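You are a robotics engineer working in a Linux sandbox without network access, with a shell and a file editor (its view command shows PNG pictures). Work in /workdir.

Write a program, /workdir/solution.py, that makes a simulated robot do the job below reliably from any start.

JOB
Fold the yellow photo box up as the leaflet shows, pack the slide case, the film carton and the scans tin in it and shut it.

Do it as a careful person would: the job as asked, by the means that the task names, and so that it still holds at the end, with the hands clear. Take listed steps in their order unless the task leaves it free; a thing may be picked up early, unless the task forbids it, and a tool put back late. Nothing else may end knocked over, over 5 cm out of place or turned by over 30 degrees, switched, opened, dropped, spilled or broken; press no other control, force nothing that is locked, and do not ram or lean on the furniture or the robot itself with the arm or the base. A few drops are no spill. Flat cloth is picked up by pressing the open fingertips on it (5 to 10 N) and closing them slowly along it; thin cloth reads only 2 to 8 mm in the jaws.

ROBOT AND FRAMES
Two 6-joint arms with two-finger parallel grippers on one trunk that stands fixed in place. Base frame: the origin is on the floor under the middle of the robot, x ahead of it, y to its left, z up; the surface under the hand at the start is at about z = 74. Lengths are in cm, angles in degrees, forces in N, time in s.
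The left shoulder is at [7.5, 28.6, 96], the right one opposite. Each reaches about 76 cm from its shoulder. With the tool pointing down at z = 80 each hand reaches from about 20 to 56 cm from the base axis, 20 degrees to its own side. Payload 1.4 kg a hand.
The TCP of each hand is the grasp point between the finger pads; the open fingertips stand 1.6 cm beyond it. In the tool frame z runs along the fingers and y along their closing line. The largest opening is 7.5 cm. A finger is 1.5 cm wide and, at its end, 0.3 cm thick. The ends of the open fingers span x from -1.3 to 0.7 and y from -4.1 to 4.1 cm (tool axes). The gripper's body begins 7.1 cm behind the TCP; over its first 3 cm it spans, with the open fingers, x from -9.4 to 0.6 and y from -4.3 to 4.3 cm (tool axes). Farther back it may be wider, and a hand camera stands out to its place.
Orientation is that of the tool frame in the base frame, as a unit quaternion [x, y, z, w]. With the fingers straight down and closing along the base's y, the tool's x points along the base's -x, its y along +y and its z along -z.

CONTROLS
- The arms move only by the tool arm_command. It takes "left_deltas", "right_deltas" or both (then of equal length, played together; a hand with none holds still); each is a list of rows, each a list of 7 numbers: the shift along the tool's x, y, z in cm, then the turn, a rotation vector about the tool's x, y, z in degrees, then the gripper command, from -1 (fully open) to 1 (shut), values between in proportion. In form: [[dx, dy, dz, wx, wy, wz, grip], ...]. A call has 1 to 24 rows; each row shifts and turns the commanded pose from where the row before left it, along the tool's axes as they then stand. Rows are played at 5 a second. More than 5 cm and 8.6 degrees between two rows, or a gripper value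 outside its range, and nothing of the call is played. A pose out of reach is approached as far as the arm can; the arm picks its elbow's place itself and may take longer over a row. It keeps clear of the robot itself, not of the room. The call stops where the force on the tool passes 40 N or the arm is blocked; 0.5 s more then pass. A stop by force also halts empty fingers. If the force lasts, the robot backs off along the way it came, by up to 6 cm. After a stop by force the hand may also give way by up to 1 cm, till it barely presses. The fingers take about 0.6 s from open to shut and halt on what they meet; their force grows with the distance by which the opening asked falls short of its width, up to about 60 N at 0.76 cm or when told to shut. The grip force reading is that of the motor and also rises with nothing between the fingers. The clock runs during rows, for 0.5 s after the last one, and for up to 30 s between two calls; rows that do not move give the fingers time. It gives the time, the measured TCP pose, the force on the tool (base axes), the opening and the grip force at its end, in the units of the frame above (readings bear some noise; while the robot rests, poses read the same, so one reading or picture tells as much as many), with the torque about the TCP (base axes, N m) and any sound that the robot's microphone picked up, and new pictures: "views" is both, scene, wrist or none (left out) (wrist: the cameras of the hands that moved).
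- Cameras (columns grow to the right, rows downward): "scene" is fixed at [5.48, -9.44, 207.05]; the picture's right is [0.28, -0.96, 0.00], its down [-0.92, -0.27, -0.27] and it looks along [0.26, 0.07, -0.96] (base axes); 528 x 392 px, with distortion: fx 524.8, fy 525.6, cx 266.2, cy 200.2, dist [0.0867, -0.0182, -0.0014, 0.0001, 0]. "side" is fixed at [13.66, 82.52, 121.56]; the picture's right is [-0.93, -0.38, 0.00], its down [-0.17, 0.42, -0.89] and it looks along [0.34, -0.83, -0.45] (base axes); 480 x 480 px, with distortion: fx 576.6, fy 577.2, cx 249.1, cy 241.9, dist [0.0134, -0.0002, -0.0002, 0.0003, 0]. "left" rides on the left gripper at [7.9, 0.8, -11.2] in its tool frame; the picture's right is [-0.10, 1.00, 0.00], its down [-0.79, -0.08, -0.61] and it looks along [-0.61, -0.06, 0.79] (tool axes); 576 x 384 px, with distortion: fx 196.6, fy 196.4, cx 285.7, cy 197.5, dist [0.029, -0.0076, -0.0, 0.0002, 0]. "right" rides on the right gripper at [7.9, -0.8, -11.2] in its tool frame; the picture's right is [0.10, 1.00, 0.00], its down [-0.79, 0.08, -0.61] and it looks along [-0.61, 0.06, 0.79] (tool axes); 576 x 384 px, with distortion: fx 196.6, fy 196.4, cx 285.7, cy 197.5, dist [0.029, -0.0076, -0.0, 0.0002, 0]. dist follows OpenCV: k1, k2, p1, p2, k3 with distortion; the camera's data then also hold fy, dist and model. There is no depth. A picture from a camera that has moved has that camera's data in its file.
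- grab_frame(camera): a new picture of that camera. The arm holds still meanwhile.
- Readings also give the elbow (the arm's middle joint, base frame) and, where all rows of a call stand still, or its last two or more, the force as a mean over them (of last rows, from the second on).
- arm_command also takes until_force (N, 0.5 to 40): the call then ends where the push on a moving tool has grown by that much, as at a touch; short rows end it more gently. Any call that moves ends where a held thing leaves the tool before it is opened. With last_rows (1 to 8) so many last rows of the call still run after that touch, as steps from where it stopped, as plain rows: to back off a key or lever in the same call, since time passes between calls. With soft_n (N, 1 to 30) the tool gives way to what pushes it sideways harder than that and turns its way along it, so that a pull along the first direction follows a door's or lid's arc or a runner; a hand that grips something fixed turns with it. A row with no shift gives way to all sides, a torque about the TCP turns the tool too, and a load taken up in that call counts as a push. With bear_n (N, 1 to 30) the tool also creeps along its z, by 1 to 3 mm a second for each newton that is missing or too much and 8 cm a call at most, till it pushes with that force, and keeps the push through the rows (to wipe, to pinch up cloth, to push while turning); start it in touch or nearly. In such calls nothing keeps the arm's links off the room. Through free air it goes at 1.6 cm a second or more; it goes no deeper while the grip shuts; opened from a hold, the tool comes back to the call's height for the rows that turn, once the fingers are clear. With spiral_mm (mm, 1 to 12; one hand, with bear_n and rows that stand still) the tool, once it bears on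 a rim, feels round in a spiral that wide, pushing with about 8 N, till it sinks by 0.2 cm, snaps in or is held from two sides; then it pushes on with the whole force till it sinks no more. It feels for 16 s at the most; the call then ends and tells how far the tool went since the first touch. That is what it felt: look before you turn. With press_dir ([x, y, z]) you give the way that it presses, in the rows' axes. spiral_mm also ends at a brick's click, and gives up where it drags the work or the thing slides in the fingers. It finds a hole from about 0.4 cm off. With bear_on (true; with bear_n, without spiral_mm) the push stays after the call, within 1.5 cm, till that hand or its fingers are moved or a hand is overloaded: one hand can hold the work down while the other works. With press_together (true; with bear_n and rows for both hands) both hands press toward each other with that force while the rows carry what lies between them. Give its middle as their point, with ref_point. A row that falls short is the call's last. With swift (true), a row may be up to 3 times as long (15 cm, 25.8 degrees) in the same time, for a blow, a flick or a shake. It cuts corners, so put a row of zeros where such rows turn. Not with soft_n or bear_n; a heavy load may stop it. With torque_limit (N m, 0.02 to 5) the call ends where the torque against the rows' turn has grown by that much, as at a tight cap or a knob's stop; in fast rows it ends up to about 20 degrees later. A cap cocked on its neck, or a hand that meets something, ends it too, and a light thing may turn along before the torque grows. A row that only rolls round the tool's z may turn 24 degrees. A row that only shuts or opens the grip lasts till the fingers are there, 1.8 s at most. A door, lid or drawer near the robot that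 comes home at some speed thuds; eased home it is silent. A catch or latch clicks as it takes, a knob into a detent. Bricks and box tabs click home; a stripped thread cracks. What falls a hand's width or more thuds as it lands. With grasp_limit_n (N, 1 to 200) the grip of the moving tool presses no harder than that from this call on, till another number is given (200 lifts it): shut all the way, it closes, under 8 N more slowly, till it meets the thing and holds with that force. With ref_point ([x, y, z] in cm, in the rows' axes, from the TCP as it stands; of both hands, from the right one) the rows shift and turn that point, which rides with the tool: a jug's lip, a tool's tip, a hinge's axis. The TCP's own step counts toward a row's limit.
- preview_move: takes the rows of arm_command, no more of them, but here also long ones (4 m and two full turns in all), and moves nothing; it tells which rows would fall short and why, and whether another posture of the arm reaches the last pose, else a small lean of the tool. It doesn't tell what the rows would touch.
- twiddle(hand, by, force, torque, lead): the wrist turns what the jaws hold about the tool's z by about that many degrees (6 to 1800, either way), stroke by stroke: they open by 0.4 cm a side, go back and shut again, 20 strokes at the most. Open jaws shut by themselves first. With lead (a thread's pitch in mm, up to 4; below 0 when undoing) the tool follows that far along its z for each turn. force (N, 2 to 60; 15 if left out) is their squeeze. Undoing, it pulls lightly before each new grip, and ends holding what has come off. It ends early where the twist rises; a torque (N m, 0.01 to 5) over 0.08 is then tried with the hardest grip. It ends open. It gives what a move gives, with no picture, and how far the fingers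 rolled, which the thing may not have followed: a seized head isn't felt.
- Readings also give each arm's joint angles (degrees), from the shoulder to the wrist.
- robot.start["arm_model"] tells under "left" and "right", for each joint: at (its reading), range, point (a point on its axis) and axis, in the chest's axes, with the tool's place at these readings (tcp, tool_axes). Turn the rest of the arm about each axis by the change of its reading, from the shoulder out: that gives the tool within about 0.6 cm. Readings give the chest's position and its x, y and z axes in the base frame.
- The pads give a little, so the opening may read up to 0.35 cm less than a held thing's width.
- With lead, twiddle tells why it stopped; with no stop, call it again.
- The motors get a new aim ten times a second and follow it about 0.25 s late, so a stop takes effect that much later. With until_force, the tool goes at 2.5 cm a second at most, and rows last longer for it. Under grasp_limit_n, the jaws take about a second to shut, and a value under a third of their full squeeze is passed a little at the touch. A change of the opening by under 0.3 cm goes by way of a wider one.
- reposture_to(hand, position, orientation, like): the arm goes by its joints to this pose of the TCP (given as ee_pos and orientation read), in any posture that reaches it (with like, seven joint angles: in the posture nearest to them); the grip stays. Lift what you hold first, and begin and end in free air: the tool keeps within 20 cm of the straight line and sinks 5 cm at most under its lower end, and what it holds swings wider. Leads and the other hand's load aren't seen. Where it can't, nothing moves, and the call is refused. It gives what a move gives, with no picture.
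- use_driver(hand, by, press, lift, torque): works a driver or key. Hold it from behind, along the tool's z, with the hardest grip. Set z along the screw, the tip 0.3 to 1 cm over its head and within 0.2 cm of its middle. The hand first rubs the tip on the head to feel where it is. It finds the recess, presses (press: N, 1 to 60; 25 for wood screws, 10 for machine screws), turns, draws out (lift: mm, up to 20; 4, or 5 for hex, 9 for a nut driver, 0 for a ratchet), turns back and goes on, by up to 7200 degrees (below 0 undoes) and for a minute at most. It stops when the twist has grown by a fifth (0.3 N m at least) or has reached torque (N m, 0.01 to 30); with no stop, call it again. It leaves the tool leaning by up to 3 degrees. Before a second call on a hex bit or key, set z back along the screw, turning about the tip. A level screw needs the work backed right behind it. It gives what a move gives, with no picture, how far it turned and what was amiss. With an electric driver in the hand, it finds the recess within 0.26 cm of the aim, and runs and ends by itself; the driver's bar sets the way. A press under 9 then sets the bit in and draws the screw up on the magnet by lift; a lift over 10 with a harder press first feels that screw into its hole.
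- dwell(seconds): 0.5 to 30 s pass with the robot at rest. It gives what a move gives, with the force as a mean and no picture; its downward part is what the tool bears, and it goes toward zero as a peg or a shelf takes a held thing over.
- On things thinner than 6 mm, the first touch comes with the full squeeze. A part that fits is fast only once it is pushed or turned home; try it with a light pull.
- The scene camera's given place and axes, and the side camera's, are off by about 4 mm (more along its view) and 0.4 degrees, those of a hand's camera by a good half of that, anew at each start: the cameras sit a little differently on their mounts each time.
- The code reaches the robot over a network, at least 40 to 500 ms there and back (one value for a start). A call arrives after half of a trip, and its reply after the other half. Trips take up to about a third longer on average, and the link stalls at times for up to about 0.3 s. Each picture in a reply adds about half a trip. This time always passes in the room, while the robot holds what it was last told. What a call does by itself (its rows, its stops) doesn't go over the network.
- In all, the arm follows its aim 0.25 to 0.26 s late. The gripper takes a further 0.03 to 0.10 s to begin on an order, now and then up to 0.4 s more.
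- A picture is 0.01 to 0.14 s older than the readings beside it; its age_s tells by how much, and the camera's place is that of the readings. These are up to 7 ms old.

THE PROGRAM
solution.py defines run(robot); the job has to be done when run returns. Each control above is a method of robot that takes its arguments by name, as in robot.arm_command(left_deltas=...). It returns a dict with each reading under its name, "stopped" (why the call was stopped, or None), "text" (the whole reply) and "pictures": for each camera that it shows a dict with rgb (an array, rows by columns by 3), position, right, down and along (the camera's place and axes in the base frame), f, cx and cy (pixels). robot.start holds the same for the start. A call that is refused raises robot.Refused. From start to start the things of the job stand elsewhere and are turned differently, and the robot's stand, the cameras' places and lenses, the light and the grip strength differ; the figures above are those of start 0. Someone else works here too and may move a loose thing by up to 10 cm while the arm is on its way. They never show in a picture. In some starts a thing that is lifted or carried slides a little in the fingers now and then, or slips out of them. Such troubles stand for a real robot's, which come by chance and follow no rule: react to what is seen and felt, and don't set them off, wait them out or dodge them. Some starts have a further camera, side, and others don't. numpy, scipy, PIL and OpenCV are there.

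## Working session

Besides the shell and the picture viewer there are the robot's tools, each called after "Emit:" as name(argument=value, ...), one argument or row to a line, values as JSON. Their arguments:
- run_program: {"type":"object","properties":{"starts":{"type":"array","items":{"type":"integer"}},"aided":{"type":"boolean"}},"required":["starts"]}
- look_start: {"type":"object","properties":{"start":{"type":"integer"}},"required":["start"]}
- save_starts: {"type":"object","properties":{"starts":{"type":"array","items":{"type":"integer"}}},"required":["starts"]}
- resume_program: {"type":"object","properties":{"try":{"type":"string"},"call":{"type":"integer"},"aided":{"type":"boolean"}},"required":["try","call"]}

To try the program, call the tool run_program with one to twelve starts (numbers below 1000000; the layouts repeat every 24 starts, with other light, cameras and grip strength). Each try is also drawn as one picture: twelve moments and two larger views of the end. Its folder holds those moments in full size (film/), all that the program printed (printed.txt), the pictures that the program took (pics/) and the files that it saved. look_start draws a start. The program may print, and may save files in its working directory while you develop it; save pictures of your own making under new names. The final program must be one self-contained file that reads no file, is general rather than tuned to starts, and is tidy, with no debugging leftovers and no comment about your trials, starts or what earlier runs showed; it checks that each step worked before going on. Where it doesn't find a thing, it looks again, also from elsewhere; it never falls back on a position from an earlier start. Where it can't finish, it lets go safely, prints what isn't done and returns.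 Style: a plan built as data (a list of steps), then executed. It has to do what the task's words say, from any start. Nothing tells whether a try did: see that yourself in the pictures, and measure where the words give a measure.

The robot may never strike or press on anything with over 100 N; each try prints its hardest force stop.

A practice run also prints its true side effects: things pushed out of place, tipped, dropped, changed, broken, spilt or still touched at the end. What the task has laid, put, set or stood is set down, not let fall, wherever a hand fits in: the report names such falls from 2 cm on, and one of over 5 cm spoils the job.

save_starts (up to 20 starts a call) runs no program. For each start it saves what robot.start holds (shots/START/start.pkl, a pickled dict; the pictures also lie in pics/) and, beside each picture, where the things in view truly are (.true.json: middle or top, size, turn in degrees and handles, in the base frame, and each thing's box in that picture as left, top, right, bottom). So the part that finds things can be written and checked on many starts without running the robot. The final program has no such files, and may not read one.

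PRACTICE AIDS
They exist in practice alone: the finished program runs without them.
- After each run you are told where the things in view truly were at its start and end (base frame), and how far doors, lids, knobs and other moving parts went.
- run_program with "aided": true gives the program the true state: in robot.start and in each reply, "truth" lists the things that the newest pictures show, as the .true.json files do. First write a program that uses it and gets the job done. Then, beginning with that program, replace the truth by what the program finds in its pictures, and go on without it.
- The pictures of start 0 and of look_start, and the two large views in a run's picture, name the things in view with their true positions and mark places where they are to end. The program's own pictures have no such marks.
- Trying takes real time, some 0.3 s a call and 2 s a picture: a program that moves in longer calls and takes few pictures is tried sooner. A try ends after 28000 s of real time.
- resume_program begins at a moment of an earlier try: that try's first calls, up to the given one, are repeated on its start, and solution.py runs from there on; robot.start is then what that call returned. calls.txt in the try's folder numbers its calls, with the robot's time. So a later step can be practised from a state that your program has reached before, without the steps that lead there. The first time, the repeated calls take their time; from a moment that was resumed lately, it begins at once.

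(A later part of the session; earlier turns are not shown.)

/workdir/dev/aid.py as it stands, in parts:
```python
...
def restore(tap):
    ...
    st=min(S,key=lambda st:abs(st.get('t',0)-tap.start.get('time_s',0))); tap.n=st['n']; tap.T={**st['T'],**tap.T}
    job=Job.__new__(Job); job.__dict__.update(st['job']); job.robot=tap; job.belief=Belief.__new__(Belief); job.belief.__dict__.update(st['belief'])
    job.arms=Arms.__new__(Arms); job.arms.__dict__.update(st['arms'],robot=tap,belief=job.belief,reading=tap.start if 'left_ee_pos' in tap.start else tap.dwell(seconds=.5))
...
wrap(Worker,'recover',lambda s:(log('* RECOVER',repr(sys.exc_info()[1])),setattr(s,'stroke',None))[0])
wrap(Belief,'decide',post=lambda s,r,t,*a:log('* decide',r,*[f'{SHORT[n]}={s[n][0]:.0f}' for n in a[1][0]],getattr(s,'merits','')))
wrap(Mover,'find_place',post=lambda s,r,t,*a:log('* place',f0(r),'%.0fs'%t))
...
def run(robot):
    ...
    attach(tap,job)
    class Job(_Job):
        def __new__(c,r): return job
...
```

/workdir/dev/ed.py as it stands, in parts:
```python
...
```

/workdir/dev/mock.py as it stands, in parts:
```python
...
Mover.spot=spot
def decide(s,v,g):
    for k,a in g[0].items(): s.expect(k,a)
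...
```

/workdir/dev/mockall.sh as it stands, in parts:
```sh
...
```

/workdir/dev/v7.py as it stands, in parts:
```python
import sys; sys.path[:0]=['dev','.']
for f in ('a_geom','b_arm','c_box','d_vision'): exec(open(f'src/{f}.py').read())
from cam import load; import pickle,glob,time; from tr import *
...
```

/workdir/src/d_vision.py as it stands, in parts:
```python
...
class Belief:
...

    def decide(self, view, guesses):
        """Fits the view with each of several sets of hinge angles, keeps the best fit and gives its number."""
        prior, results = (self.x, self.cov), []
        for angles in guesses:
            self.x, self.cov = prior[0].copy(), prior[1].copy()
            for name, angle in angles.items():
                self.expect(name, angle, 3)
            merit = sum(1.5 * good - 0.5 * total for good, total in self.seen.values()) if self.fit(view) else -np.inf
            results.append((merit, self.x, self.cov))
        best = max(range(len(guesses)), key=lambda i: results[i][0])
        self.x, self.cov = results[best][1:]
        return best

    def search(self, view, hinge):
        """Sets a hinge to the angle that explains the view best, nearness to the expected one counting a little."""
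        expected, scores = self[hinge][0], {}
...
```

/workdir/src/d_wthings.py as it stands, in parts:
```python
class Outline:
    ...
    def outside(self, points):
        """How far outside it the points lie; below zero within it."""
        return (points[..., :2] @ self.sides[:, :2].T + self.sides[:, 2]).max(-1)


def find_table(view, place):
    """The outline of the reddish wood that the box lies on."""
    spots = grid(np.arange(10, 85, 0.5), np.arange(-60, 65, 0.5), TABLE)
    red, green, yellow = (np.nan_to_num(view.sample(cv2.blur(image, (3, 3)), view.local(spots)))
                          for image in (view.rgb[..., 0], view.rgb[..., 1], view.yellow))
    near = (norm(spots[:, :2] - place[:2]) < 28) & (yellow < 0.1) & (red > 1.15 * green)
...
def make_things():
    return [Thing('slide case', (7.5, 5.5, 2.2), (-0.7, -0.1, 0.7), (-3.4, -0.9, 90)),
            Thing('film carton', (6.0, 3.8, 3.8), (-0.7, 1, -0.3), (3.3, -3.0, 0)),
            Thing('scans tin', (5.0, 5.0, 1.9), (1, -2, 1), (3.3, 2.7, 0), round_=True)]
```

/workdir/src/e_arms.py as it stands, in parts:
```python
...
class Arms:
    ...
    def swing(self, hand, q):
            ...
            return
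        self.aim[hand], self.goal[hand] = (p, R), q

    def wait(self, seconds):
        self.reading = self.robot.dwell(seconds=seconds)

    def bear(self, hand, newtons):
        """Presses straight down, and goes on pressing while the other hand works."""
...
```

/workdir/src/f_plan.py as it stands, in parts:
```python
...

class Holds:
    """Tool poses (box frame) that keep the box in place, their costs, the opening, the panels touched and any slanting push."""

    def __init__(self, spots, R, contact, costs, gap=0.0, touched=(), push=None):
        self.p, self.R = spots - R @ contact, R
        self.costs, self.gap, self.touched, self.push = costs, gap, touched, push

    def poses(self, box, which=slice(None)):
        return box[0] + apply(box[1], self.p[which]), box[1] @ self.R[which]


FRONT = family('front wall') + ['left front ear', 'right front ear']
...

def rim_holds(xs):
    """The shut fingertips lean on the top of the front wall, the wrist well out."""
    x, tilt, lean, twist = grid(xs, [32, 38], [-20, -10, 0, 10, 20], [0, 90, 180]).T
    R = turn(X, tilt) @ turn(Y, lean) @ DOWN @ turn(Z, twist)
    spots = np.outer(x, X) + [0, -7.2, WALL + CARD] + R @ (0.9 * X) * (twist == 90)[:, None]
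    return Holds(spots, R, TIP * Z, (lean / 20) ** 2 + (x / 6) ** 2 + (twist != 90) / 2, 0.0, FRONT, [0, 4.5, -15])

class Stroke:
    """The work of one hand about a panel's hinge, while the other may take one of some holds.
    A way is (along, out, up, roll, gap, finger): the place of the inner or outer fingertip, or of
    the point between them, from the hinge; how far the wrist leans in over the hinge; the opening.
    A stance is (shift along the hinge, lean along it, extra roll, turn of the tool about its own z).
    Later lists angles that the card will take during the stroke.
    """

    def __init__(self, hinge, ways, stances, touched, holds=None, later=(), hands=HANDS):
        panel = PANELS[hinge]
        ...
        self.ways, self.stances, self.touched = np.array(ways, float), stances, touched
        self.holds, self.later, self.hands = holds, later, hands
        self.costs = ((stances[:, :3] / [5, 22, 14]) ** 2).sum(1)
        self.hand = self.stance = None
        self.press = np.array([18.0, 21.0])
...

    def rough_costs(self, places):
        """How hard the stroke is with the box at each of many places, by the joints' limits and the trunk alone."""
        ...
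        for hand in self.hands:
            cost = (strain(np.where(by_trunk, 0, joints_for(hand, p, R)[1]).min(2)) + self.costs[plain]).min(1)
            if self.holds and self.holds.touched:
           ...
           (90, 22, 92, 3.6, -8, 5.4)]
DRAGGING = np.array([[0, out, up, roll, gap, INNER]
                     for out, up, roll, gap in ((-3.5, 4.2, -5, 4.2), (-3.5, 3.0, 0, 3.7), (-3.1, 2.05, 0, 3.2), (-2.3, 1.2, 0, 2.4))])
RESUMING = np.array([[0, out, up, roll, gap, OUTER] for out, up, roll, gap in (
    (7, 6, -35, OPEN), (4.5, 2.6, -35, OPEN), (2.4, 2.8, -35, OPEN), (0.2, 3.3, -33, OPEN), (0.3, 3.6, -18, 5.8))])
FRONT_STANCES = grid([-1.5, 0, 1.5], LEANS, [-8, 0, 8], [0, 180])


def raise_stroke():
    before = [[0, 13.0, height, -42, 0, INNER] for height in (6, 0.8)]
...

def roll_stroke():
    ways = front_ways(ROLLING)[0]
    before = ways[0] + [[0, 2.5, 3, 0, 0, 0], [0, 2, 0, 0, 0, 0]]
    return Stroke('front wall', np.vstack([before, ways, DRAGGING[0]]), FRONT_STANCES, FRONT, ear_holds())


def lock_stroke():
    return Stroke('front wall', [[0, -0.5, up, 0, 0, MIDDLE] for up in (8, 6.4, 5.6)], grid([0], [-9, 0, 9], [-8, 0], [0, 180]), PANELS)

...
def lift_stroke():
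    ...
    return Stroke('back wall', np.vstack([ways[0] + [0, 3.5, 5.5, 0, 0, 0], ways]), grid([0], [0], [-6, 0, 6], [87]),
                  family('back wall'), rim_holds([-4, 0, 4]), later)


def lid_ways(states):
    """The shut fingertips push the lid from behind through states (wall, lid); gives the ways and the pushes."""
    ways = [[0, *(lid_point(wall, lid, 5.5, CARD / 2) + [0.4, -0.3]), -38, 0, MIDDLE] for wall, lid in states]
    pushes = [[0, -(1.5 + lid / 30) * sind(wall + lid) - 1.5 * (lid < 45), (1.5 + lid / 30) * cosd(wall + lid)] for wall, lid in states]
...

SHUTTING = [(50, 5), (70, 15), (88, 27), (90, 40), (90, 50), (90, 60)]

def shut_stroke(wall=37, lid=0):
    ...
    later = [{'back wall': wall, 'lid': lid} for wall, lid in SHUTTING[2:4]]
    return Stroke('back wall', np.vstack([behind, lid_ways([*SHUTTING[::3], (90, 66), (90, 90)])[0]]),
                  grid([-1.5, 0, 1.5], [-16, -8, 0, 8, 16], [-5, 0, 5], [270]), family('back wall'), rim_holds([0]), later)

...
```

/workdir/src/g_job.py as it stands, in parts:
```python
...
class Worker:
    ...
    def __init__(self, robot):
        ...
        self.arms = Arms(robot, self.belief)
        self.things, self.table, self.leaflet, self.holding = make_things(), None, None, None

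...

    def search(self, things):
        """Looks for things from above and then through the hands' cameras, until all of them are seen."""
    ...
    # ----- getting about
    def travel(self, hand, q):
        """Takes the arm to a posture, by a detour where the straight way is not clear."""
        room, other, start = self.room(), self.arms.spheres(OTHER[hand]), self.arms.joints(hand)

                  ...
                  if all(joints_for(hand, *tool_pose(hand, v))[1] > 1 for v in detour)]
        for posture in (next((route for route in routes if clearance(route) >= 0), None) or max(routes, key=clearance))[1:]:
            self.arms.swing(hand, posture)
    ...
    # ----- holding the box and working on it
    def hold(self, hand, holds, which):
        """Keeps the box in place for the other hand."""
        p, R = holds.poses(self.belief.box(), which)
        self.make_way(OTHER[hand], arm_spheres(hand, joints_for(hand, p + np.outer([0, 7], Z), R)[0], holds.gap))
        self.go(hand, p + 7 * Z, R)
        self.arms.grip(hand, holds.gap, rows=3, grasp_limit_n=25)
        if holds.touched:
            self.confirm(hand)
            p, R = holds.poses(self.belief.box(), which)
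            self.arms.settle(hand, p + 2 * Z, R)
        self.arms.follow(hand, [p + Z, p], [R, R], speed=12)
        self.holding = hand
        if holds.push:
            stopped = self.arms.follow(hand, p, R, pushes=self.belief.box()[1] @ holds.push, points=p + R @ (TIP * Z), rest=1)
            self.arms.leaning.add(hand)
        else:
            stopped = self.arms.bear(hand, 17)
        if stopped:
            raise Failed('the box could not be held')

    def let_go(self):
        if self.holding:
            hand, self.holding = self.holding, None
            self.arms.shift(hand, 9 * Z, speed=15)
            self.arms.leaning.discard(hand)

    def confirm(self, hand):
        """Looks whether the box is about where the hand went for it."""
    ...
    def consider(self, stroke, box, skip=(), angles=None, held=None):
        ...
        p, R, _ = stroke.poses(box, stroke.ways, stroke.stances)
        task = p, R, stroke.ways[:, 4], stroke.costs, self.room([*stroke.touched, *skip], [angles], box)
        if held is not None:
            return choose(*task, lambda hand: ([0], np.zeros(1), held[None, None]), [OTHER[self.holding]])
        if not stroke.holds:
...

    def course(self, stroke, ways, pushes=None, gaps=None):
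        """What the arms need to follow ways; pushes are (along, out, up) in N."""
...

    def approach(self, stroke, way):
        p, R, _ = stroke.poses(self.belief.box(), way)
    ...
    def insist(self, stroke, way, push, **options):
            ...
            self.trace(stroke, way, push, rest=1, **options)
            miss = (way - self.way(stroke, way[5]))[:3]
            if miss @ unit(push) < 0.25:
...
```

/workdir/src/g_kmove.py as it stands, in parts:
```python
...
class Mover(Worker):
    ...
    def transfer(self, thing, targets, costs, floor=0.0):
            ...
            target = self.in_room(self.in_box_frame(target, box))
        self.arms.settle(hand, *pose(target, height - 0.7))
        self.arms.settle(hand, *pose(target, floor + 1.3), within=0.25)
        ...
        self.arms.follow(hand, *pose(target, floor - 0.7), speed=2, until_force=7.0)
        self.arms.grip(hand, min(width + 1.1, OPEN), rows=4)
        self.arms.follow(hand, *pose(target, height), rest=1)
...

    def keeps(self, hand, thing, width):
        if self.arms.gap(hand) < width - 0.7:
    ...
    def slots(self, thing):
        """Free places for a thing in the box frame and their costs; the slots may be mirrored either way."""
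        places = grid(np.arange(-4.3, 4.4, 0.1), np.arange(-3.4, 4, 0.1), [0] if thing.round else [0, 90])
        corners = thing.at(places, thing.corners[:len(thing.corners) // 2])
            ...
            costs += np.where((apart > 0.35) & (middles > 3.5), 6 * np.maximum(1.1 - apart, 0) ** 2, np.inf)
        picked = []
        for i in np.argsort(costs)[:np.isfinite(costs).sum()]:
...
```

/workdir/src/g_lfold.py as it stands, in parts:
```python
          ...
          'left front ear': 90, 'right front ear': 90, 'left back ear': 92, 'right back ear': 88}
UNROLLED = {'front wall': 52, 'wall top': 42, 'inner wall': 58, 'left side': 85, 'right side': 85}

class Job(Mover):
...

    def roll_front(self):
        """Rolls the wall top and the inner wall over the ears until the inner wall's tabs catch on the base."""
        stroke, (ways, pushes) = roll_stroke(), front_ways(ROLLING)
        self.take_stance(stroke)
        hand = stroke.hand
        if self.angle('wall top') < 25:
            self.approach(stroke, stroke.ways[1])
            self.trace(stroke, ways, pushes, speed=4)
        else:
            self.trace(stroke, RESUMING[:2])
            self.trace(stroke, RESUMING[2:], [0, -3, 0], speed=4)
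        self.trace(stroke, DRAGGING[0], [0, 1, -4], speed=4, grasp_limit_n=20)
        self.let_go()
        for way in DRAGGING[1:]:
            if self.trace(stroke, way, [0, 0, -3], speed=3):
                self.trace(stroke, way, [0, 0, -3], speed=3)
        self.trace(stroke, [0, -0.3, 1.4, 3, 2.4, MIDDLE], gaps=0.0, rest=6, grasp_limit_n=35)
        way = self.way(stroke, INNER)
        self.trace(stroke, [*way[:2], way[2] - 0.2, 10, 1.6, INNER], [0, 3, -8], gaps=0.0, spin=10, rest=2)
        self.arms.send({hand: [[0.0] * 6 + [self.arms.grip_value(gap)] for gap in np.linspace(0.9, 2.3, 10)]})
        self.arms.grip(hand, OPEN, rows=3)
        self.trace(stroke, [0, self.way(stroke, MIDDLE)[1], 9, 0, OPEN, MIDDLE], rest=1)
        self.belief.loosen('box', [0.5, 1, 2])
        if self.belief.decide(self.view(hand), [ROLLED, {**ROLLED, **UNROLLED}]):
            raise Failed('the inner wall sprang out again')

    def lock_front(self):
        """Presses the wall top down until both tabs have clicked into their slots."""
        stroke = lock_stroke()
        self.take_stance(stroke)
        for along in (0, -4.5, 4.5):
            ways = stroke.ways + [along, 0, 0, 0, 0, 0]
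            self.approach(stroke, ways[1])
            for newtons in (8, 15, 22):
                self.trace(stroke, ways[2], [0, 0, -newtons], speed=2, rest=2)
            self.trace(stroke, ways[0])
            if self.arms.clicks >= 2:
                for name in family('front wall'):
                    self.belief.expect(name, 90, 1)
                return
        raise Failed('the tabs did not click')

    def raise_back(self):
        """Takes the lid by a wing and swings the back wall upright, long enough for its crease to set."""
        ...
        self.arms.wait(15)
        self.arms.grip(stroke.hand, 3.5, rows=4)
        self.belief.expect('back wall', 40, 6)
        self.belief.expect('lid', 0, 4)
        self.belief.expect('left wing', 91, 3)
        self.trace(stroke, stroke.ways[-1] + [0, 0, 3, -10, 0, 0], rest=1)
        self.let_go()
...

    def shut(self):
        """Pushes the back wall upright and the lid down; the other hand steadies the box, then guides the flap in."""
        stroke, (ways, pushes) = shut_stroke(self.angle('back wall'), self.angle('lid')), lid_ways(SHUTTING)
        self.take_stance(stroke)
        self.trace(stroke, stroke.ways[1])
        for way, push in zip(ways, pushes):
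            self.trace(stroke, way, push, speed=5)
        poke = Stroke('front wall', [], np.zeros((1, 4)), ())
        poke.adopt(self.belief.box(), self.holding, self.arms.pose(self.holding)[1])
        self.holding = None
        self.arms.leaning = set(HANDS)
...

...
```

```bash
cd /workdir && cp -r src src_046 && cat > /tmp/e1.py <<'E'
import sys; sys.path.insert(0,'dev')
from ed import sub
import re
def cut(f,a,b,new):
    p=f'src/{f}.py'; s=open(p).read(); i=s.index(a); j=s.index(b,i) if b else len(s); open(p,'w').write(s[:i]+new+s[j:])
# ---- decide
cut('d_vision','    def decide(','    def search(','''    def decide(self, view, guesses):
        """Fits the view with each of several sets of hinge angles, keeps the best fit and gives its number."""
        prior, results = (self.x, self.cov), []
        for (number, angles), anew in product(enumerate(guesses), (False, True)):
            self.x, self.cov = prior[0].copy(), prior[1].copy()
            for name, angle in angles.items():
                self.expect(name, angle, 4)
            if anew:
                self.expect('box', find_box(view, self.angles(), self['box'], (5, 5, 8)), [1, 1, 3])
            if self.fit(view):
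                results.append((sum(1.5 * good - 0.5 * total for good, total in self.seen.values()) - 12 * anew, number, self.x, self.cov))
        _, best, self.x, self.cov = max(results, key=lambda result: result[0], default=(0, None, *prior))
        return best

''')
# ---- strokes
sub('f_plan','''    the point between them, from the hinge; how far the wrist leans in over the hinge; the opening.
''','''    the point between them, from the hinge; how far the wrist leans in over the hinge; the opening.
    A seventh number leans the hand along the hinge.
''')
sub('f_plan','turn(Y, lean) @ DOWN\n        tips','turn(Y, lean + ways[:, 6:].sum(1)) @ DOWN\n        tips')
cut('f_plan','DRAGGING = ','FRONT_STANCES','''DRAGGING = np.array([[0, out, up, roll, gap, INNER]
                     for out, up, roll, gap in ((-3.5, 4.2, -5, 4.2), (-3.5, 3.1, 0, 3.7), (-3.0, 2.2, 0, 3.2), (-2.2, 1.7, 0, 2.4))])
RESUMING = np.array([[0, out, up, roll, gap, OUTER] for out, up, roll, gap in (
    (7, 6, -35, OPEN), (4.5, 2.6, -35, OPEN), (2.4, 2.8, -35, OPEN), (0.2, 3.3, -33, OPEN), (0.3, 3.6, -18, 5.8))])
# With the front wall in the jaws the hand leans along it, until the gripper's rail bears on the wall top.
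TAMPING = np.array([[0, -0.33, up, 0, 0.9, MIDDLE, lean] for up, lean in ((1.7, 0), (1.7, -23), (1.6, -28))])
RAIL = np.array([-12.3, 0, 3.8])    # from the fingertips
''')
cut('f_plan','def roll_stroke','def lock_stroke','''def roll_stroke():
    ways = front_ways(ROLLING)[0]
    before = ways[0] + [[0, 2.5, 3, 0, 0, 0], [0, 2, 0, 0, 0, 0]]
    ways = np.pad(np.vstack([before, ways, DRAGGING[0]]), [(0, 0), (0, 1)])
    return Stroke('front wall', ways, grid([5.3], [0], [0], [180]), FRONT, ear_holds(), alone=TAMPING[[0, 2]])


''')
sub('f_plan','''    Later lists angles that the card will take during the stroke.
''','''    Later lists angles that the card will take during the stroke; alone lists ways that follow when the other hand has let go.
''')
sub('f_plan','later=(), hands=HANDS):','later=(), hands=HANDS, alone=()):')
sub('f_plan','self.holds, self.later, self.hands = holds, later, hands','self.holds, self.later, self.hands, self.alone = holds, later, hands, alone')
cut('f_plan','    def rough_costs','        bulk =','''    def stance_costs(self, box):
        """The cost of each stance; where ways follow alone, the right hand has to reach those too."""
        if not len(self.alone):
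            return self.costs
        return self.costs + strain(joints_for('right', *self.poses(box, self.alone, self.stances)[:2])[1].min(-1))

    def rough_costs(self, places):
        """How hard the stroke is with the box at each of many places, by the joints' limits and the trunk alone."""
        box, plain = frame(places[:, None, None]), self.stances[:, 0] == abs(self.stances[:, 0]).min()
        p, R, _ = self.poses(box, self.ways[np.unique(np.linspace(0, len(self.ways) - 1, 4).round().astype(int))], self.stances[plain])
''')
sub('f_plan','+ self.costs[plain]).min(1)','+ self.stance_costs(box)[..., plain]).min(1)')
sub('f_plan',"self.costs = ((stances[:, :3] / [5, 22, 14]) ** 2).sum(1)","self.costs = ((stances[:, :3] / [5, 22, 14]) ** 2).sum(1)\n        self.costs -= self.costs.min()")
sub('f_plan',"FRONT, ear_holds(), alone","FRONT, ear_holds(), hands=['right'], alone")
sub('g_job','stroke.ways[:, 4], stroke.costs, self.room','stroke.ways[:, 4], stroke.stance_costs(box), self.room')
sub('g_job',"lambda hand: ([0], np.zeros(1), held[None, None]), [OTHER[self.holding]])","lambda hand: ([0], np.zeros(1), held[None, None]), set(stroke.hands) - {self.holding})")
# ---- holds
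cut('f_plan','class Holds','    def poses(self, box, which','''class Holds:
    """Tool poses (box frame) that keep the box in place, and their costs.

    With them go the opening, the panels touched, any push that is not straight down, and the way off the card.
    """

    def __init__(self, spots, R, contact, costs, gap=0.0, touched=(), push=None, away=Z):
        self.p, self.R = spots - R @ contact, R
        self.costs, self.gap, self.touched, self.push, self.away = costs, gap, touched, push, np.array(away)

''')
sub('f_plan','''class Stroke:''','''def stop_holds():
    """The open fingertips stand against the outside of the front wall, below the way of the flap."""
    tilts = np.array([30.0, 35, 40])
    return Holds(np.array([0, -7.8, 4.6]), turn(X, tilts) @ DOWN @ turn(Z, 90), np.array([0.5, 0, 1.55]),
                 ((tilts - 35) / 10) ** 2, 6.0, FRONT, [0, 0.8, 0], [0, -0.75, 0.65])


class Stroke:''')
sub('f_plan',"family('back wall'), rim_holds([0]), later)","family('back wall'), stop_holds(), later)")
sub('f_plan',"def rim_holds(xs):","def rim_holds():"); sub('f_plan',"grid(xs, [32","grid([-4, 0, 4], [32"); sub('f_plan',"rim_holds([-4, 0, 4])","rim_holds()")
sub('f_plan','''def lid_ways(states):
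    """The shut fingertips push the lid from behind through states (wall, lid); gives the ways and the pushes."""
    ways = [[0, *(lid_point(wall, lid, 5.5, CARD / 2)''','''def lid_ways(states, reach=None):
    """The shut fingertips push the lid from behind through states (wall, lid); gives the ways and the pushes.

    With a reach they go straight down, so far ahead of the back wall.
    """
    ways = [[0, *(lid_point(wall, lid, (reach + 0.45) / sind(lid) if reach else 5.5, CARD / 2)''')
sub('f_plan',"(90, 50), (90, 60)]","(90, 50), (90, 58), (90, 65)]")
sub('f_plan',"lid_ways([*SHUTTING[::3], (90, 66), (90, 90)])","lid_ways([*SHUTTING[::3], (90, 90)])")
cut('g_job','    def hold(','    def confirm','''    def hold(self, hand, holds, which):
        """Keeps the box in place for the other hand."""
        (p, R), away = holds.poses(self.belief.box(), which), self.belief.box()[1] @ holds.away
        self.make_way(OTHER[hand], arm_spheres(hand, joints_for(hand, p + np.outer([0, 7], away), R)[0], holds.gap))
        self.go(hand, p + 7 * away, R)
        self.arms.grip(hand, holds.gap, rows=3, grasp_limit_n=25)
        if holds.touched:
            self.confirm(hand)
            p, R = holds.poses(self.belief.box(), which)
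            self.arms.settle(hand, p + 2 * away, R)
        self.arms.follow(hand, [p + away, p], [R, R], speed=12)
        self.holding, self.away = hand, away
        if holds.push:
            stopped = self.arms.follow(hand, p, R, pushes=self.belief.box()[1] @ holds.push, points=p + R @ (TIP * Z), rest=1)
            self.arms.leaning.add(hand)
        else:
            stopped = self.arms.bear(hand, 17)
        if stopped:
            raise Failed('the box could not be held')

    def let_go(self):
        if self.holding:
            hand, self.holding = self.holding, None
            self.arms.shift(hand, 9 * self.away, speed=15)
            self.arms.leaning.discard(hand)

''')
sub('g_job',"self.things, self.table, self.leaflet, self.holding = make_things(), None, None, None","self.things, self.table, self.leaflet = make_things(), None, None\n        self.holding, self.away = None, Z")
cut('g_job','    def course(','    def approach','''    def course(self, stroke, ways, pushes=None, gaps=None, at=0 * Z):
        """What the arms need to follow ways; pushes are (along, out, up) in N, at so far from the fingertip."""
        box, ways = self.belief.box(), np.atleast_2d(ways)
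        p, R, tips = stroke.poses(box, ways)
        if pushes is not None:
            pushes = np.broadcast_to(pushes, tips.shape) @ (box[1] @ stroke.axes).T
        return stroke.hand, p, R, ways[:, 4] if gaps is None else gaps, pushes, tips + box[1] @ stroke.axes @ at

    def trace(self, stroke, ways, pushes=None, gaps=None, at=0 * Z, **options):
        """Takes the fingers through ways."""
        return self.arms.follow(*self.course(stroke, ways, pushes, gaps, at), **options)

''')
sub('g_job',"miss = (way - self.way(stroke, way[5]))[:3]","miss = way[:3] - self.way(stroke, way[5])[:3]")
# ---- travel
sub('g_job','''    def travel(self, hand, q):
        """Takes the arm to a posture, by a detour where the straight way is not clear."""
''','''    def route(self, hand, q):
        """The postures that lead to q, by a detour where the straight way is not clear, and how much room they lack."""
''')
cut('g_job','        for posture in (next(','    def go(','''        best = next((route for route in routes if clearance(route) >= 0), None) or max(routes, key=clearance)
        return best[1:], -clearance(best)

    def travel(self, hand, q):
        """Takes the arm to a posture; the other arm makes way where it must and can."""
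        (route, lack), other = self.route(hand, q), OTHER[hand]
        if lack > 0.5 and other != self.holding and abs(self.arms.joints(other) - PARK[other]).max() > 5:
            aside, lack_aside = self.route(other, PARK[other])
            if lack_aside < lack:
                for posture in aside:
                    self.arms.swing(other, posture)
                route, _ = self.route(hand, q)
        for posture in route:
            self.arms.swing(hand, posture)

''')
sub('e_arms','''        self.aim[hand], self.goal[hand] = (p, R), q
''','''        self.aim[hand], self.goal[hand] = (p, R), q
        if self.reading['stopped']:
            for arm in HANDS:
                self.aim[arm], self.goal[arm] = self.read(arm), self.joints(arm)
            raise Failed(f'the {hand} arm met something on its way')
''')
# ---- folds
cut('g_lfold','UNROLLED =','class Job','''UNROLLED = {**ROLLED, 'front wall': 52, 'wall top': 37, 'inner wall': 66, 'left side': 85, 'right side': 85}
SHUT = {'back wall': 88, 'lid': 92, 'flap': 88}


''')
cut('g_lfold','    def roll_front','    def raise_back','''    def roll_front(self):
        """Rolls the wall top and the inner wall over the ears and presses the inner wall's tabs into the base."""
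        if self.angle('front wall') < 75:
            self.roll()
        if self.arms.clicks < 2:
            self.lock_front()
        for name in family('front wall'):
            self.belief.expect(name, 90, 2)

    def roll(self):
        stroke, (ways, pushes) = roll_stroke(), front_ways(ROLLING)
        self.take_stance(stroke)
        hand, self.arms.clicks = stroke.hand, 0
        if self.angle('wall top') < 25:
            self.approach(stroke, stroke.ways[1])
            self.trace(stroke, ways, pushes, speed=4)
        else:
            self.trace(stroke, RESUMING[:2])
            self.trace(stroke, RESUMING[2:], [0, -3, 0], speed=4)
        self.trace(stroke, DRAGGING[0], [0, 1, -4], speed=4, grasp_limit_n=20)
        self.let_go()
        for way in DRAGGING[1:]:
            if self.trace(stroke, way, [0, 0, -3], speed=3):
                self.trace(stroke, way, [0, 0, -3], speed=3)
        self.trace(stroke, TAMPING[0], gaps=0.0, rest=6, grasp_limit_n=30)
        self.trace(stroke, TAMPING[1], gaps=0.0, spin=20, grasp_limit_n=8)
        for newtons, gap in ((10, 0.0), (20, 0.0), (26, 0.0), (26, 1.1), (8, 1.1), (26, 1.1)):
            self.trace(stroke, TAMPING[2], [0, 0, -newtons], gap, RAIL, speed=2, spin=10, rest=3)
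            if self.arms.clicks >= 2 and newtons > 20:
                break
        self.trace(stroke, TAMPING[1], gaps=2.5, spin=10)
        self.trace(stroke, [0, 0, 9, 0, 4, MIDDLE], rest=1)
        self.belief.loosen('box', [0.5, 1, 2])
        self.find_front(hand)

    def find_front(self, hand):
        """Looks whether the inner wall has stayed in."""
        if self.belief.decide(self.view(hand), [ROLLED] if self.arms.clicks >= 2 else [ROLLED, UNROLLED]) != 0:
            for name, angle in (ROLLED if self.arms.clicks >= 2 else UNROLLED).items():
                self.belief.expect(name, angle, 6)
            raise Failed('the inner wall does not stay in')

    def lock_front(self):
        """Presses the wall top down until both tabs have clicked into their slots."""
        stroke = lock_stroke()
        self.take_stance(stroke)
        for along in (0, -4.5, 4.5):
            ways = stroke.ways + [along, 0, 0, 0, 0, 0]
            self.approach(stroke, ways[1])
            for newtons in (8, 15, 22):
                self.trace(stroke, ways[2], [0, 0, -newtons], speed=2, rest=2)
            self.trace(stroke, ways[0], rest=1)
            if self.arms.clicks >= 2:
                return
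            self.find_front(stroke.hand)
        raise Failed('the tabs did not click')

''')
sub('g_lfold','''        self.arms.grip(stroke.hand, 3.5, rows=4)
''','''        here = self.way(stroke, MIDDLE)
        self.trace(stroke, [here[0] + 1.5, *stroke.ways[-1, 1:4], 3.0, MIDDLE], speed=3, rest=2)
''')
sub('g_lfold',"self.trace(stroke, stroke.ways[-1] + [0, 0, 3, -10, 0, 0], rest=1)","self.trace(stroke, stroke.ways[-1] + [here[0] + 9.4, 0, 3, -10, 0, 0], rest=1)")
cut('g_lfold','    def shut(',None,'''    def shut(self):
        """Pushes the back wall upright and the lid down; the other hand stops the box, then guides the flap in."""
        if self.angle('lid') < 70:
            self.lower_lid()
        hand = self.look_over()
        self.belief.loosen('box', [0.5, 0.8, 2])
        if self.belief.decide(self.view(hand), [SHUT, *AJAR]) != 0:
            raise Failed('the lid does not stay shut')

    def look_over(self):
        """Takes a camera to where it sees the lid against the table."""
        p, R = self.belief.box()
        self.park('left')
        self.go('right', p + R @ [-6, -10, 13], DOWN)
        self.arms.wait(5)
        return 'right'

    def lower_lid(self):
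        stroke, (ways, pushes) = shut_stroke(self.angle('back wall'), self.angle('lid')), lid_ways(SHUTTING)
        self.take_stance(stroke)
        self.trace(stroke, stroke.ways[1])
        for way, push in zip(ways, pushes):
            self.trace(stroke, way, push, speed=5)
            if norm(self.arms.force(stroke.hand)) > 16:
                self.back_off(stroke)
                raise Failed('a wing stands on a side wall')
        poke = Stroke('front wall', [], np.zeros((1, 4)), ())
        poke.adopt(self.belief.box(), self.holding, self.arms.pose(self.holding)[1])
        self.holding = None
        self.arms.leaning = set(HANDS)
        if not any(self.guide_flap(stroke, poke, depth) for depth in (0.2, 0.7, 1.2)):
            self.back_off(stroke)
            raise Failed('the flap does not go in')
        (way,), (push,) = lid_ways([(90, 92)], self.reach_on_lid(stroke))
        self.insist(stroke, way, push, speed=2)
        self.arms.wait(25)
        self.trace(stroke, way + [0, 0, 1.5, 0, 0, 0], speed=1)
        self.trace(stroke, way + [0, 3, 7, 0, 0, 0])
        self.arms.leaning.clear()

    def back_off(self, stroke):
        """Lets the lid come up again."""
        self.trace(stroke, lid_ways(SHUTTING[3::-1])[0])
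        self.trace(stroke, stroke.ways[1::-1])
        self.belief.loosen('box', [1, 2, 3])
        for name, angle in AJAR[-1].items():
            self.belief.expect(name, angle, 8)

    def reach_on_lid(self, stroke):
        return np.clip(-self.way(stroke, MIDDLE)[1], 3.5, 6.5)

    def guide_flap(self, stroke, poke, depth):
        """With the lid held ajar, bends the flap in past the front wall and lowers the lid onto it; tells whether it is in."""
        corners = grid([-1.3, 0.7], [-0.3, 0.3], 0) @ (self.arms.pose(poke.hand)[1].T @ self.belief.box()[1] @ poke.axes)
        ahead = corners[corners[:, 1].argmin()]
        flap = np.array([[0, out - ahead[1], up - ahead[2], 0, 0, MIDDLE] for out, up in (
            (4.5, 8), (4.3, 12.3), (0.8, 10.3), (-2.3 - depth, 8.6), (-2.1 - depth, 7.7), (-1.3, 7.2), (1.5, 7.0))])
        (way,), (push,) = lid_ways([(90, 65)], self.reach_on_lid(stroke))
        self.trace(stroke, way, push)
        self.trace(poke, flap[:2], rest=2)
        self.belief.loosen('box', [0.4, 1, 2])
        for name, angle, spread in (('back wall', 88, 3), ('lid', 64, 5), ('flap', min(self.angle('flap'), 65), 6)):
            self.belief.expect(name, angle, spread)
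        self.look(poke.hand)
        lid, pushes = lid_ways([(90, angle) for angle in (66, 72, 79, 87)], self.reach_on_lid(stroke))
        self.insist(stroke, lid[0], pushes[0], speed=3)
        self.trace(poke, flap[2])
        push = self.insist(poke, flap[3], [0, -4, -1], speed=3)
        for k, share in ((1, 1), (2, 1), (3, 0)):
            courses = self.course(stroke, lid[k], pushes[k] + [0, -2 * share, 0]), self.course(poke, flap[k + 3], push * share)
            self.arms.send({course[0]: self.arms.rows(*course, least=9 - 4 * share) for course in courses})
        self.trace(poke, flap[:2], rest=2)
        down = self.way(stroke, MIDDLE)[2] < lid[2, 2] + 0.2
        self.belief.loosen('box', [0.4, 0.8, 2])
        return self.belief.decide(self.view(poke.hand), [{**SHUT, 'lid': 87}, *AJAR[:2]]) == 0 and down


''')
sub('g_lfold',"SHUT = {'back wall': 88, 'lid': 92, 'flap': 88}\n","""SHUT = {'back wall': 88, 'lid': 92, 'flap': 88}
AJAR = [{'back wall': wall, 'lid': lid, 'flap': flap} for wall, lid, flap in ((88, 83, 50), (88, 70, 75), (52, 48, 65), (48, 24, 60))]
""")
sub('h_run',"""        Step('press the tabs into their slots', Job.lock_front, (), lock_stroke(), {}),\n""","")
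sub('h_run',"'roll the inner wall over the ears'","'roll the inner wall over the ears'")
# ---- packing
sub('d_wthings',"(-3.4, -0.9, 90)","(-3.6, -0.5, 90)"); sub('d_wthings',"(3.3, -3.0, 0)","(3.6, -3.1, 0)"); sub('d_wthings',"(3.3, 2.7, 0)","(3.7, 2.9, 0)")
sub('d_wthings','''self.sides[:, 2]).max(-1)


def find_table''','''self.sides[:, 2]).max(-1)

    def beyond(self, shapes):
        """How far each of several sets of points lies beyond one of its sides as a whole."""
        return (shapes[..., :2] @ self.sides[:, :2].T + self.sides[:, 2]).min(-2).max(-1)


def find_table''')
cut('g_kmove','        places = grid(np.arange(-4.3','        picked = []','''        places = grid(np.arange(-4.6, 4.7, 0.1), np.arange(-3.5, 4.1, 0.1), [0] if thing.round else [0, 90])
        corners = thing.at(places, thing.corners[:len(thing.corners) // 2])
        good = ((abs(corners[..., :2] - [0, 0.3]) < [6.9, 5.6]).all((1, 2)))
        places, packed = places[good], [other for other in self.things if other.packed is not None]

        def misplaced(thing, places, mirror):
            off = places - thing.slot * mirror - [0, 0.3, 0]
            return norm(off[..., :2]) ** 2 + 4 * sind(off[..., 2]) ** 2 * (not thing.round)

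        costs = np.min([3 * misplaced(thing, places, mirror) + sum(misplaced(other, other.packed, mirror) for other in packed)
                        for mirror in grid([-1, 1], [-1, 1], 1)], 0)
        for other in packed:
            theirs = other.at(other.packed, other.corners)
            apart = np.maximum(Outline(theirs).beyond(thing.at(places, thing.corners)),
                               Outline(thing.corners).beyond((theirs - places[:, None] * [1, 1, 0]) @ turn(Z, places[:, 2])))
            costs += np.where(apart > 0.3, 12 * np.maximum(1.4 - apart, 0) ** 2, np.inf)
''')
cut('g_kmove','        self.arms.settle(hand, *pose(target, height - 0.7))','        self.arms.grip(hand, min(width + 1.1','''        self.arms.settle(hand, *pose(target, min(height - 0.7, 5.5)))
        for _ in range(4):
            self.keeps(hand, thing, width)
            above = self.lower(hand, *pose(target, floor))
            if above < 1.3:
                break
            self.arms.follow(hand, *pose(target, floor + above + 1))
            target = target + 0.7 * self.way_out(thing, target, above)
            self.arms.settle(hand, *pose(target, floor + above + 1))
''')
sub('g_kmove','''    def keeps(''','''    def lower(self, hand, p, R):
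        """Goes down toward a pose until what the hand holds bears on something; gives the height that is left."""
        for _ in range(4):
            stopped = self.arms.follow(hand, p - 0.6 * Z, R, speed=2.5, rest=1, until_force=7.0)
            above = (self.arms.pose(hand)[0] - p)[2]
            if above < 0.5 or not stopped:
                break
            self.arms.shift(hand, -0.5 * Z, speed=2)
            self.arms.wait(0.5)
            if above - (self.arms.pose(hand)[0] - p)[2] < 0.2:
                break
        return (self.arms.pose(hand)[0] - p)[2]

    def way_out(self, thing, place, above):
        """Which way a thing has to go that has come to rest so far above the floor."""
        outline = Outline(thing.at(place, thing.corners))
        others = [self.body(other) for other in self.things if other is not thing and other.size[2] > above - 0.8]
        p, R = self.belief.box()
        card = self.card()
        points = np.vstack([*others, p + card[card[:, 2] > 1] @ R.T])
        return unit((place - points[outline.outside(points).argmin()]) * [1, 1, 0])

    def keeps(''')
E
python3 /tmp/e1.py && cat src/[a-h]_*.py > /tmp/all.py && python3 -m py_compile /tmp/all.py && time python3 dev/mock.py 21 | tail -n 12 | cut -c1-200
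```

```text
#21 [36 9 19] <turn the left back ear in> place [36 4 0] 25s c Pslr Pfir Pscr <shut the lid> place [40 4 5] 1s c The box is folded, packed and shut.
calls 355 sim 727 cpu 40
real	0m40.367s
user	0m36.258s
sys	0m4.409s
```

```bash
cd /workdir && cat > /tmp/e2.py <<'E'
import sys; sys.path.insert(0,'dev')
from ed import sub
sub('g_lfold','''        here = self.way(stroke, MIDDLE)
        self.trace(stroke, [here[0] + 1.5, *stroke.ways[-1, 1:4], 3.0, MIDDLE], speed=3, rest=2)
''','''        way = np.array([self.way(stroke, MIDDLE)[0] + 1.9, *stroke.ways[-1, 1:4], 3.0, MIDDLE])
        self.trace(stroke, way, speed=3, rest=2)
''')
sub('g_lfold',"stroke.ways[-1] + [here[0] + 9.4, 0, 3, -10, 0, 0]","way + [0, 0, 3, -10, 0, 0]")
E
python3 /tmp/e2.py; cat >> dev/ed.py <<'E'
def cut(f,a,b,new):
    p=f'/workdir/src/{f}.py'; s=open(p).read(); i=s.index(a); j=s.index(b,i) if b else len(s); open(p,'w').write(s[:i]+new+s[j:])
E
sed -i "s/job=Job.__new__(Job); job.__dict__/job=Job.__new__(Job); job.away=Z; job.__dict__/" dev/aid.py
sed -i "s/\*\[f'{SHORT\[n\]}={s\[n\]\[0\]:.0f}' for n in a\[1\]\[0\]\]/*[f'{SHORT[n]}={s[n][0]:.0f}' for n in list(a[1][0])[:3]]/" dev/aid.py
ls runs/046_start0/state_2*; ./mk.sh "STOP='left wing'" 046_start0 226
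```

```text
runs/046_start0/state_204_set_the_left_side_upright.pkl
runs/046_start0/state_215_set_the_right_side_upright.pkl
runs/046_start0/state_226_roll_the_inner_wall_over_the_ears.pkl
```

Emit:
resume_program(
  try="046_start0",
  call=226,
  aided=true,
)

```text
start 0: the program ran to its end; ended at 475 s after 38 calls; force stops 0; side effects: none; picture: runs/047_start0/film.png
truly, at the start (base frame, cm): yellow photo box middle [33.5, 5.9, 74.1], turned -9.0 degrees; slide case middle [34.4, -20.0, 75.1], turned 19.0 degrees; yellow photo box inside top [33.5, 6.1, 74.3], turned -9.0 degrees; film carton middle [58.0, -15.9, 75.9], turned 160.0 degrees; scans tin middle [49.2, -23.4, 74.9], turned 42.0 degrees; yellow photo box left side middle [22.3, 7.8, 74.1], turned to -0.0 degrees (shut 90.0, open 0.0); yellow photo box left front ear middle [20.7, -2.3, 74.1], turned to -0.0 degrees (shut 90.0, open 0.0); yellow photo box front wall middle [31.8, -4.2, 74.1], turned to -0.0 degrees (shut 90.0, open 0.0); yellow photo box inner wall middle [30.9, -10.1, 74.1], turned to -0.0 degrees (shut 90.0, open 0.0); yellow photo box left back ear middle [24.0, 17.9, 74.1], turned to 0.0 degrees (shut 90.0, open 0.0); yellow photo box back wall middle [35.2, 16.1, 74.1], turned to -0.0 degrees (shut 90.0, open 0.0); yellow photo box wall top middle [31.3, -7.2, 74.1], turned to -0.0 degrees (shut 90.0, open 0.0); yellow photo box right side middle [44.7, 4.1, 74.1], turned to -0.0 degrees (shut 90.0, open 0.0); yellow photo box right front ear middle [43.0, -6.0, 74.1], turned to -0.0 degrees (shut 90.0, open 0.0); yellow photo box right back ear middle [46.3, 14.2, 74.1], turned to 0.0 degrees (shut 90.0, open 0.0); yellow photo box left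 lid wing middle [26.7, 27.8, 74.1], turned to 0.0 degrees (shut 90.0, open 0.0)
truly, at the end (base frame, cm): yellow photo box middle [36.2, 7.2, 74.1], turned -2.0 degrees; slide case middle [33.5, -29.8, 75.1], turned 1.0 degrees; yellow photo box inside top [36.2, 7.4, 74.3], turned -2.0 degrees; film carton middle [58.0, -15.9, 75.9], turned 160.0 degrees; scans tin middle [49.2, -23.4, 74.9], turned 42.0 degrees; yellow photo box left front ear middle [30.1, 0.1, 76.8], turned to 89.6 degrees (shut 90.0, open 0.0); yellow photo box wall top middle [35.9, -0.1, 79.5], turned to 87.8 degrees (shut 90.0, open 0.0); yellow photo box front wall middle [35.9, -0.4, 76.8], turned to 89.5 degrees (shut 90.0, open 0.0); yellow photo box inner wall middle [35.9, 0.3, 76.9], turned to 91.4 degrees (shut 90.0, open 0.0); yellow photo box left back ear middle [30.8, 14.7, 76.8], turned to 91.7 degrees (shut 90.0, open 0.0); yellow photo box left side middle [27.5, 7.6, 76.8], turned to 89.2 degrees (shut 90.0, open 0.0); yellow photo box right back ear middle [42.3, 14.6, 76.8], turned to 83.7 degrees (shut 90.0, open 0.0); yellow photo box right side middle [44.9, 6.9, 76.8], turned to 89.2 degrees (shut 90.0, open 0.0); yellow photo box back wall middle [36.6, 17.5, 74.2], turned to 0.0 degrees (shut 90.0, open 0.0); yellow photo box right front ear middle [41.6, -0.3, 76.8], turned to 89.6 degrees (shut 90.0, open 0.0); yellow photo box lid middle [37.0, 27.3, 74.2], turned to -0.0 degrees (shut 90.0, open 0.0)
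truly, parts that move: yellow photo box left side turns from 90 (shut) to 0 (open) degrees: -0 at the start, -0 to 142.6 on the way, 89.2 at the end; yellow photo box left front ear turns from 90 (shut) to 0 (open) degrees: -0 at the start, -12.7 to 172 on the way, 89.6 at the end; yellow photo box front wall turns from 90 (shut) to 0 (open) degrees: -0 at the start, -0.2 to 90.6 on the way, 89.5 at the end; yellow photo box inner wall turns from 90 (shut) to 0 (open) degrees: -0 at the start, -0.1 to 133.5 on the way, 91.4 at the end; yellow photo box left back ear turns from 90 (shut) to 0 (open) degrees: 0 at the start, -12.7 to 165.6 on the way, 91.7 at the end; yellow photo box back wall turns from 90 (shut) to 0 (open) degrees: -0 at the start, -1.1 to 0.6 on the way, 0 at the end; yellow photo box wall top turns from 90 (shut) to 0 (open) degrees: -0 at the start, -0.6 to 88.7 on the way, 87.8 at the end; yellow photo box right side turns from 90 (shut) to 0 (open) degrees: -0 at the start, -0 to 145.9 on the way, 89.2 at the end
```

```bash
cd /workdir; ./st.sh 047_start0 'roll the inner' 60 | grep -v -E '^[0-9]+ l ' | cut -c1-135
```

```text
== roll the inner wall over the ears call 226 t=418 LS=84 RS=88 LFE=96 RFE=92 LBE=92 RBE=84 FW=39 IW=33
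* place [36 6 -5] 1s
  stance left [  0.   0.   0. 180.] 
233 look left moved [0.0 0.0 0.0] err [0.3 -0.5 -0.2] 205 IW:18>18(33) RFE:98>98(92) 
238 look left moved [0.3 0.1 0.7] err [0.2 -0.6 -0.3] 198 IW:18>17(33) RFE:98>98(92) 
* carried [35.8 6.1 -4.3]
242 look left moved [-0.1 0.1 0.2] err [0.1 -0.5 -0.1] 150 IW:17>18(33) RFE:98>98(92) 
  stance right [  5.3   0.    0.  180. ] left
247 r a0.1 I[8.0 10.6] O[13.0 7.3] r-34 F[0 0 1] g6.0 LS=92 LBE=115 RBE=112
248 look right moved [-0.0 -0.1 0.2] err [0.3 -0.5 -1.0] 372 IW:18>18(33) LS:86>86(92) LBE:91>91(115) RFE:98>98(92) RBE:85>85(112) 
249 r a-0.1 I[7.5 7.6] O[12.4 4.2] r-34 F[-0 1 1] g6.0 
250 r a-0.2 I[-3.4 4.8] O[1.9 4.1] r-8 F[1 2 4] g5.4 RBE=113 FW=90 WT=13 IW=103
251 r a-0.2 I[-3.1 4.0] O[1.1 3.8] r-4 F[2 1 5] g4.2 LBE=116 FW=87 WT=12 IW=118
253 r a-0.2 I[-3.4 3.1] O[0.3 3.2] r0 F[1 1 3] g3.7 LS=88 LFE=89 RFE=89 LBE=92 FW=88 WT=9 IW=126 B=35.4,6.6,-3
254 r a-0.1 I[-2.8 2.3] O[0.3 2.3] r1 F[2 1 7] g3.1 LS=87 LFE=90 RFE=90 FW=90 WT=12 IW=134 B=35.4,6.4,-3
255 r a-0.2 I[-2.2 1.6] O[0.5 1.7] r0 F[-2 -1 4] g2.7 LS=88 WT=23 IW=131 B=35.4,6.2,-3
256 r a-0.2 I[-0.8 1.7] O[0.0 1.7] r-0 F[1 2 -1] g0.9 FW=91 WT=56 IW=123 BW=-1 B=35.3,6.7,-3,z74.3,t1
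257 r a-0.6 I[-0.9 1.9] O[0.0 1.9] r0 F[2 1 8] g0.9 FW=90 WT=59 IW=120 BW=0 B=36.1,6.8,-3,z74.3,t1
258 r a-0.4 I[-0.5 2.3] O[0.4 2.3] r1 F[2 -1 27] g0.9 !heard: click, click LS=89 RS=89 WT=80 IW=100 B=36.1,6.8,-2,z74.9,t5
259 r a-0.4 I[-0.5 1.9] O[0.4 1.9] r1 F[-0 -1 31] g0.9 WT=81 BW=1 B=36.1,6.8,-2,z74.8,t4
260 r a-0.4 I[-0.5 1.8] O[0.5 1.8] r1 F[3 -0 34] g0.9 WT=84 IW=97 BW=0
261 r a-0.6 I[-1.6 1.9] O[0.8 1.9] r0 F[-4 -1 6] g2.5 WT=89 IW=91 B=36.3,7.0,-2
262 r a-0.1 I[-2.1 8.9] O[1.9 8.9] r0 F[-2 -3 0] g4.0 WT=88 B=36.2,7.2,-2
* decide 0 FW=89 WT=76 IW=104 
```

```bash
cd /workdir && cat > /tmp/e3.py <<'E'
import sys; sys.path.insert(0,'dev')
from ed import sub,cut
sub('f_plan',"((1.7, 0), (1.7, -23), (1.6, -28))","((1.7, 0), (1.7, -21), (1.6, -25))")
sub('f_plan',"[-12.3, 0, 3.8]","[-12.2, 0, 3.9]")
sub('g_lfold',"((10, 0.0), (20, 0.0), (26, 0.0), (26, 1.1), (8, 1.1), (26, 1.1))","((10, 0.0), (22, 0.0), (27, 0.0), (24, 1.1), (8, 1.1), (26, 1.1))")
cut('g_lfold','    def shut(','    def lower_lid','''    def shut(self):
        """Shuts the lid, and looks from where it shows against the table whether it stays so."""
        self.press_lid(self.lower_lid() if self.angle('lid') < 65 else None)
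        p, R = self.belief.box()
        self.park('left')
        self.go('right', p + R @ [-6, -10, 13], DOWN)
        self.arms.wait(5)
        self.belief.loosen('box', [0.5, 0.8, 2])
        if self.belief.decide(self.view('right'), [SHUT, *AJAR]) != 0 or self.angle('back wall') + self.angle('lid') < 172:
            raise Failed('the lid does not stay shut')

    def press_lid(self, stroke):
        """Keeps the lid pressed home until its creases have set."""
        if not stroke:
            stroke = press_stroke()
            self.take_stance(stroke)
        (way,), (push,) = lid_ways([(90, 92)], self.reach_on_lid(stroke))
        self.insist(stroke, way, push, speed=2)
        self.arms.wait(25)
        self.trace(stroke, way + [0, 0, 1.5, 0, 0, 0], speed=1)
        self.trace(stroke, way + [0, 3, 7, 0, 0, 0])
        self.arms.leaning.clear()
        for name, angle in SHUT.items():
            self.belief.expect(name, angle, 4)

''')
sub('g_lfold','''    def lower_lid(self):
''','''    def lower_lid(self):
        """Pushes the back wall upright and the lid down; the other hand stops the box, then guides the flap in."""
''')
cut('g_lfold','''        (way,), (push,) = lid_ways([(90, 92)], self.reach_on_lid(stroke))
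        self.insist(stroke, way, push, speed=2)
        self.arms.wait(25)
        self.trace(stroke, way + [0, 0, 1.5, 0, 0, 0], speed=1)
        self.trace(stroke, way + [0, 3, 7, 0, 0, 0])
        self.arms.leaning.clear()

''','    def back_off','''        return stroke

''')
sub('f_plan','def pack_stroke','''def press_stroke():
    way = lid_ways([(90, 90)])[0][0]
    return Stroke('back wall', [way + [0, 0, 6, 0, 0, 0], way], grid([0], [-16, 0, 16], [5, 20, 38], [270]), PANELS)


def pack_stroke''')
E
python3 /tmp/e3.py
./mk.sh "VERB=True"; dev/mockall.sh 1 5 22 8 2>&1 | cut -c1-260
```

```text
#1 [43 8 -19] <right back ear in [38 4 -5] 9s c <left wing up [52 0 20] c <back wall up [38 6 0] c Pslr Pfir Pscr <shut the lid [40 4 5] c OK calls 386 sim 799 cpu 27 

#5 [41 11 -24] <left front ear in [38 4 0] 27s Aslr[30 -40] c Pslr Pfir Pscr <shut the lid [40 4 5] c OK calls 375 sim 774 cpu 45 

#22 [26 21 33] <left side up [40 -2 10] 13s Asll[58 22] Ascl[56 10] c <roll the inner wall over the ears [34 0 -5] c Psll Pfir PscN Ascl[58 -2] PscN Ascr[58 -6] PscN Ascr[58 -6] PscN Ascr[58 -6] RECOVER Failed('the scans tin does not lie well in the box') PscN

#8 [47 21 12] <left side up [49 10 25] Afir[40 -26] Ascr[50 -28] c <right front ear in [43 0 -15] 7s c <left wing up [52 0 15] c <back wall up [42 6 0] c PslN AslN DRAG slide [-9 -1 0] Aslr[48 -18] Pslr Pfir Pscr <shut the lid [43 4 5] c OK calls 430 sim 891 c
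```

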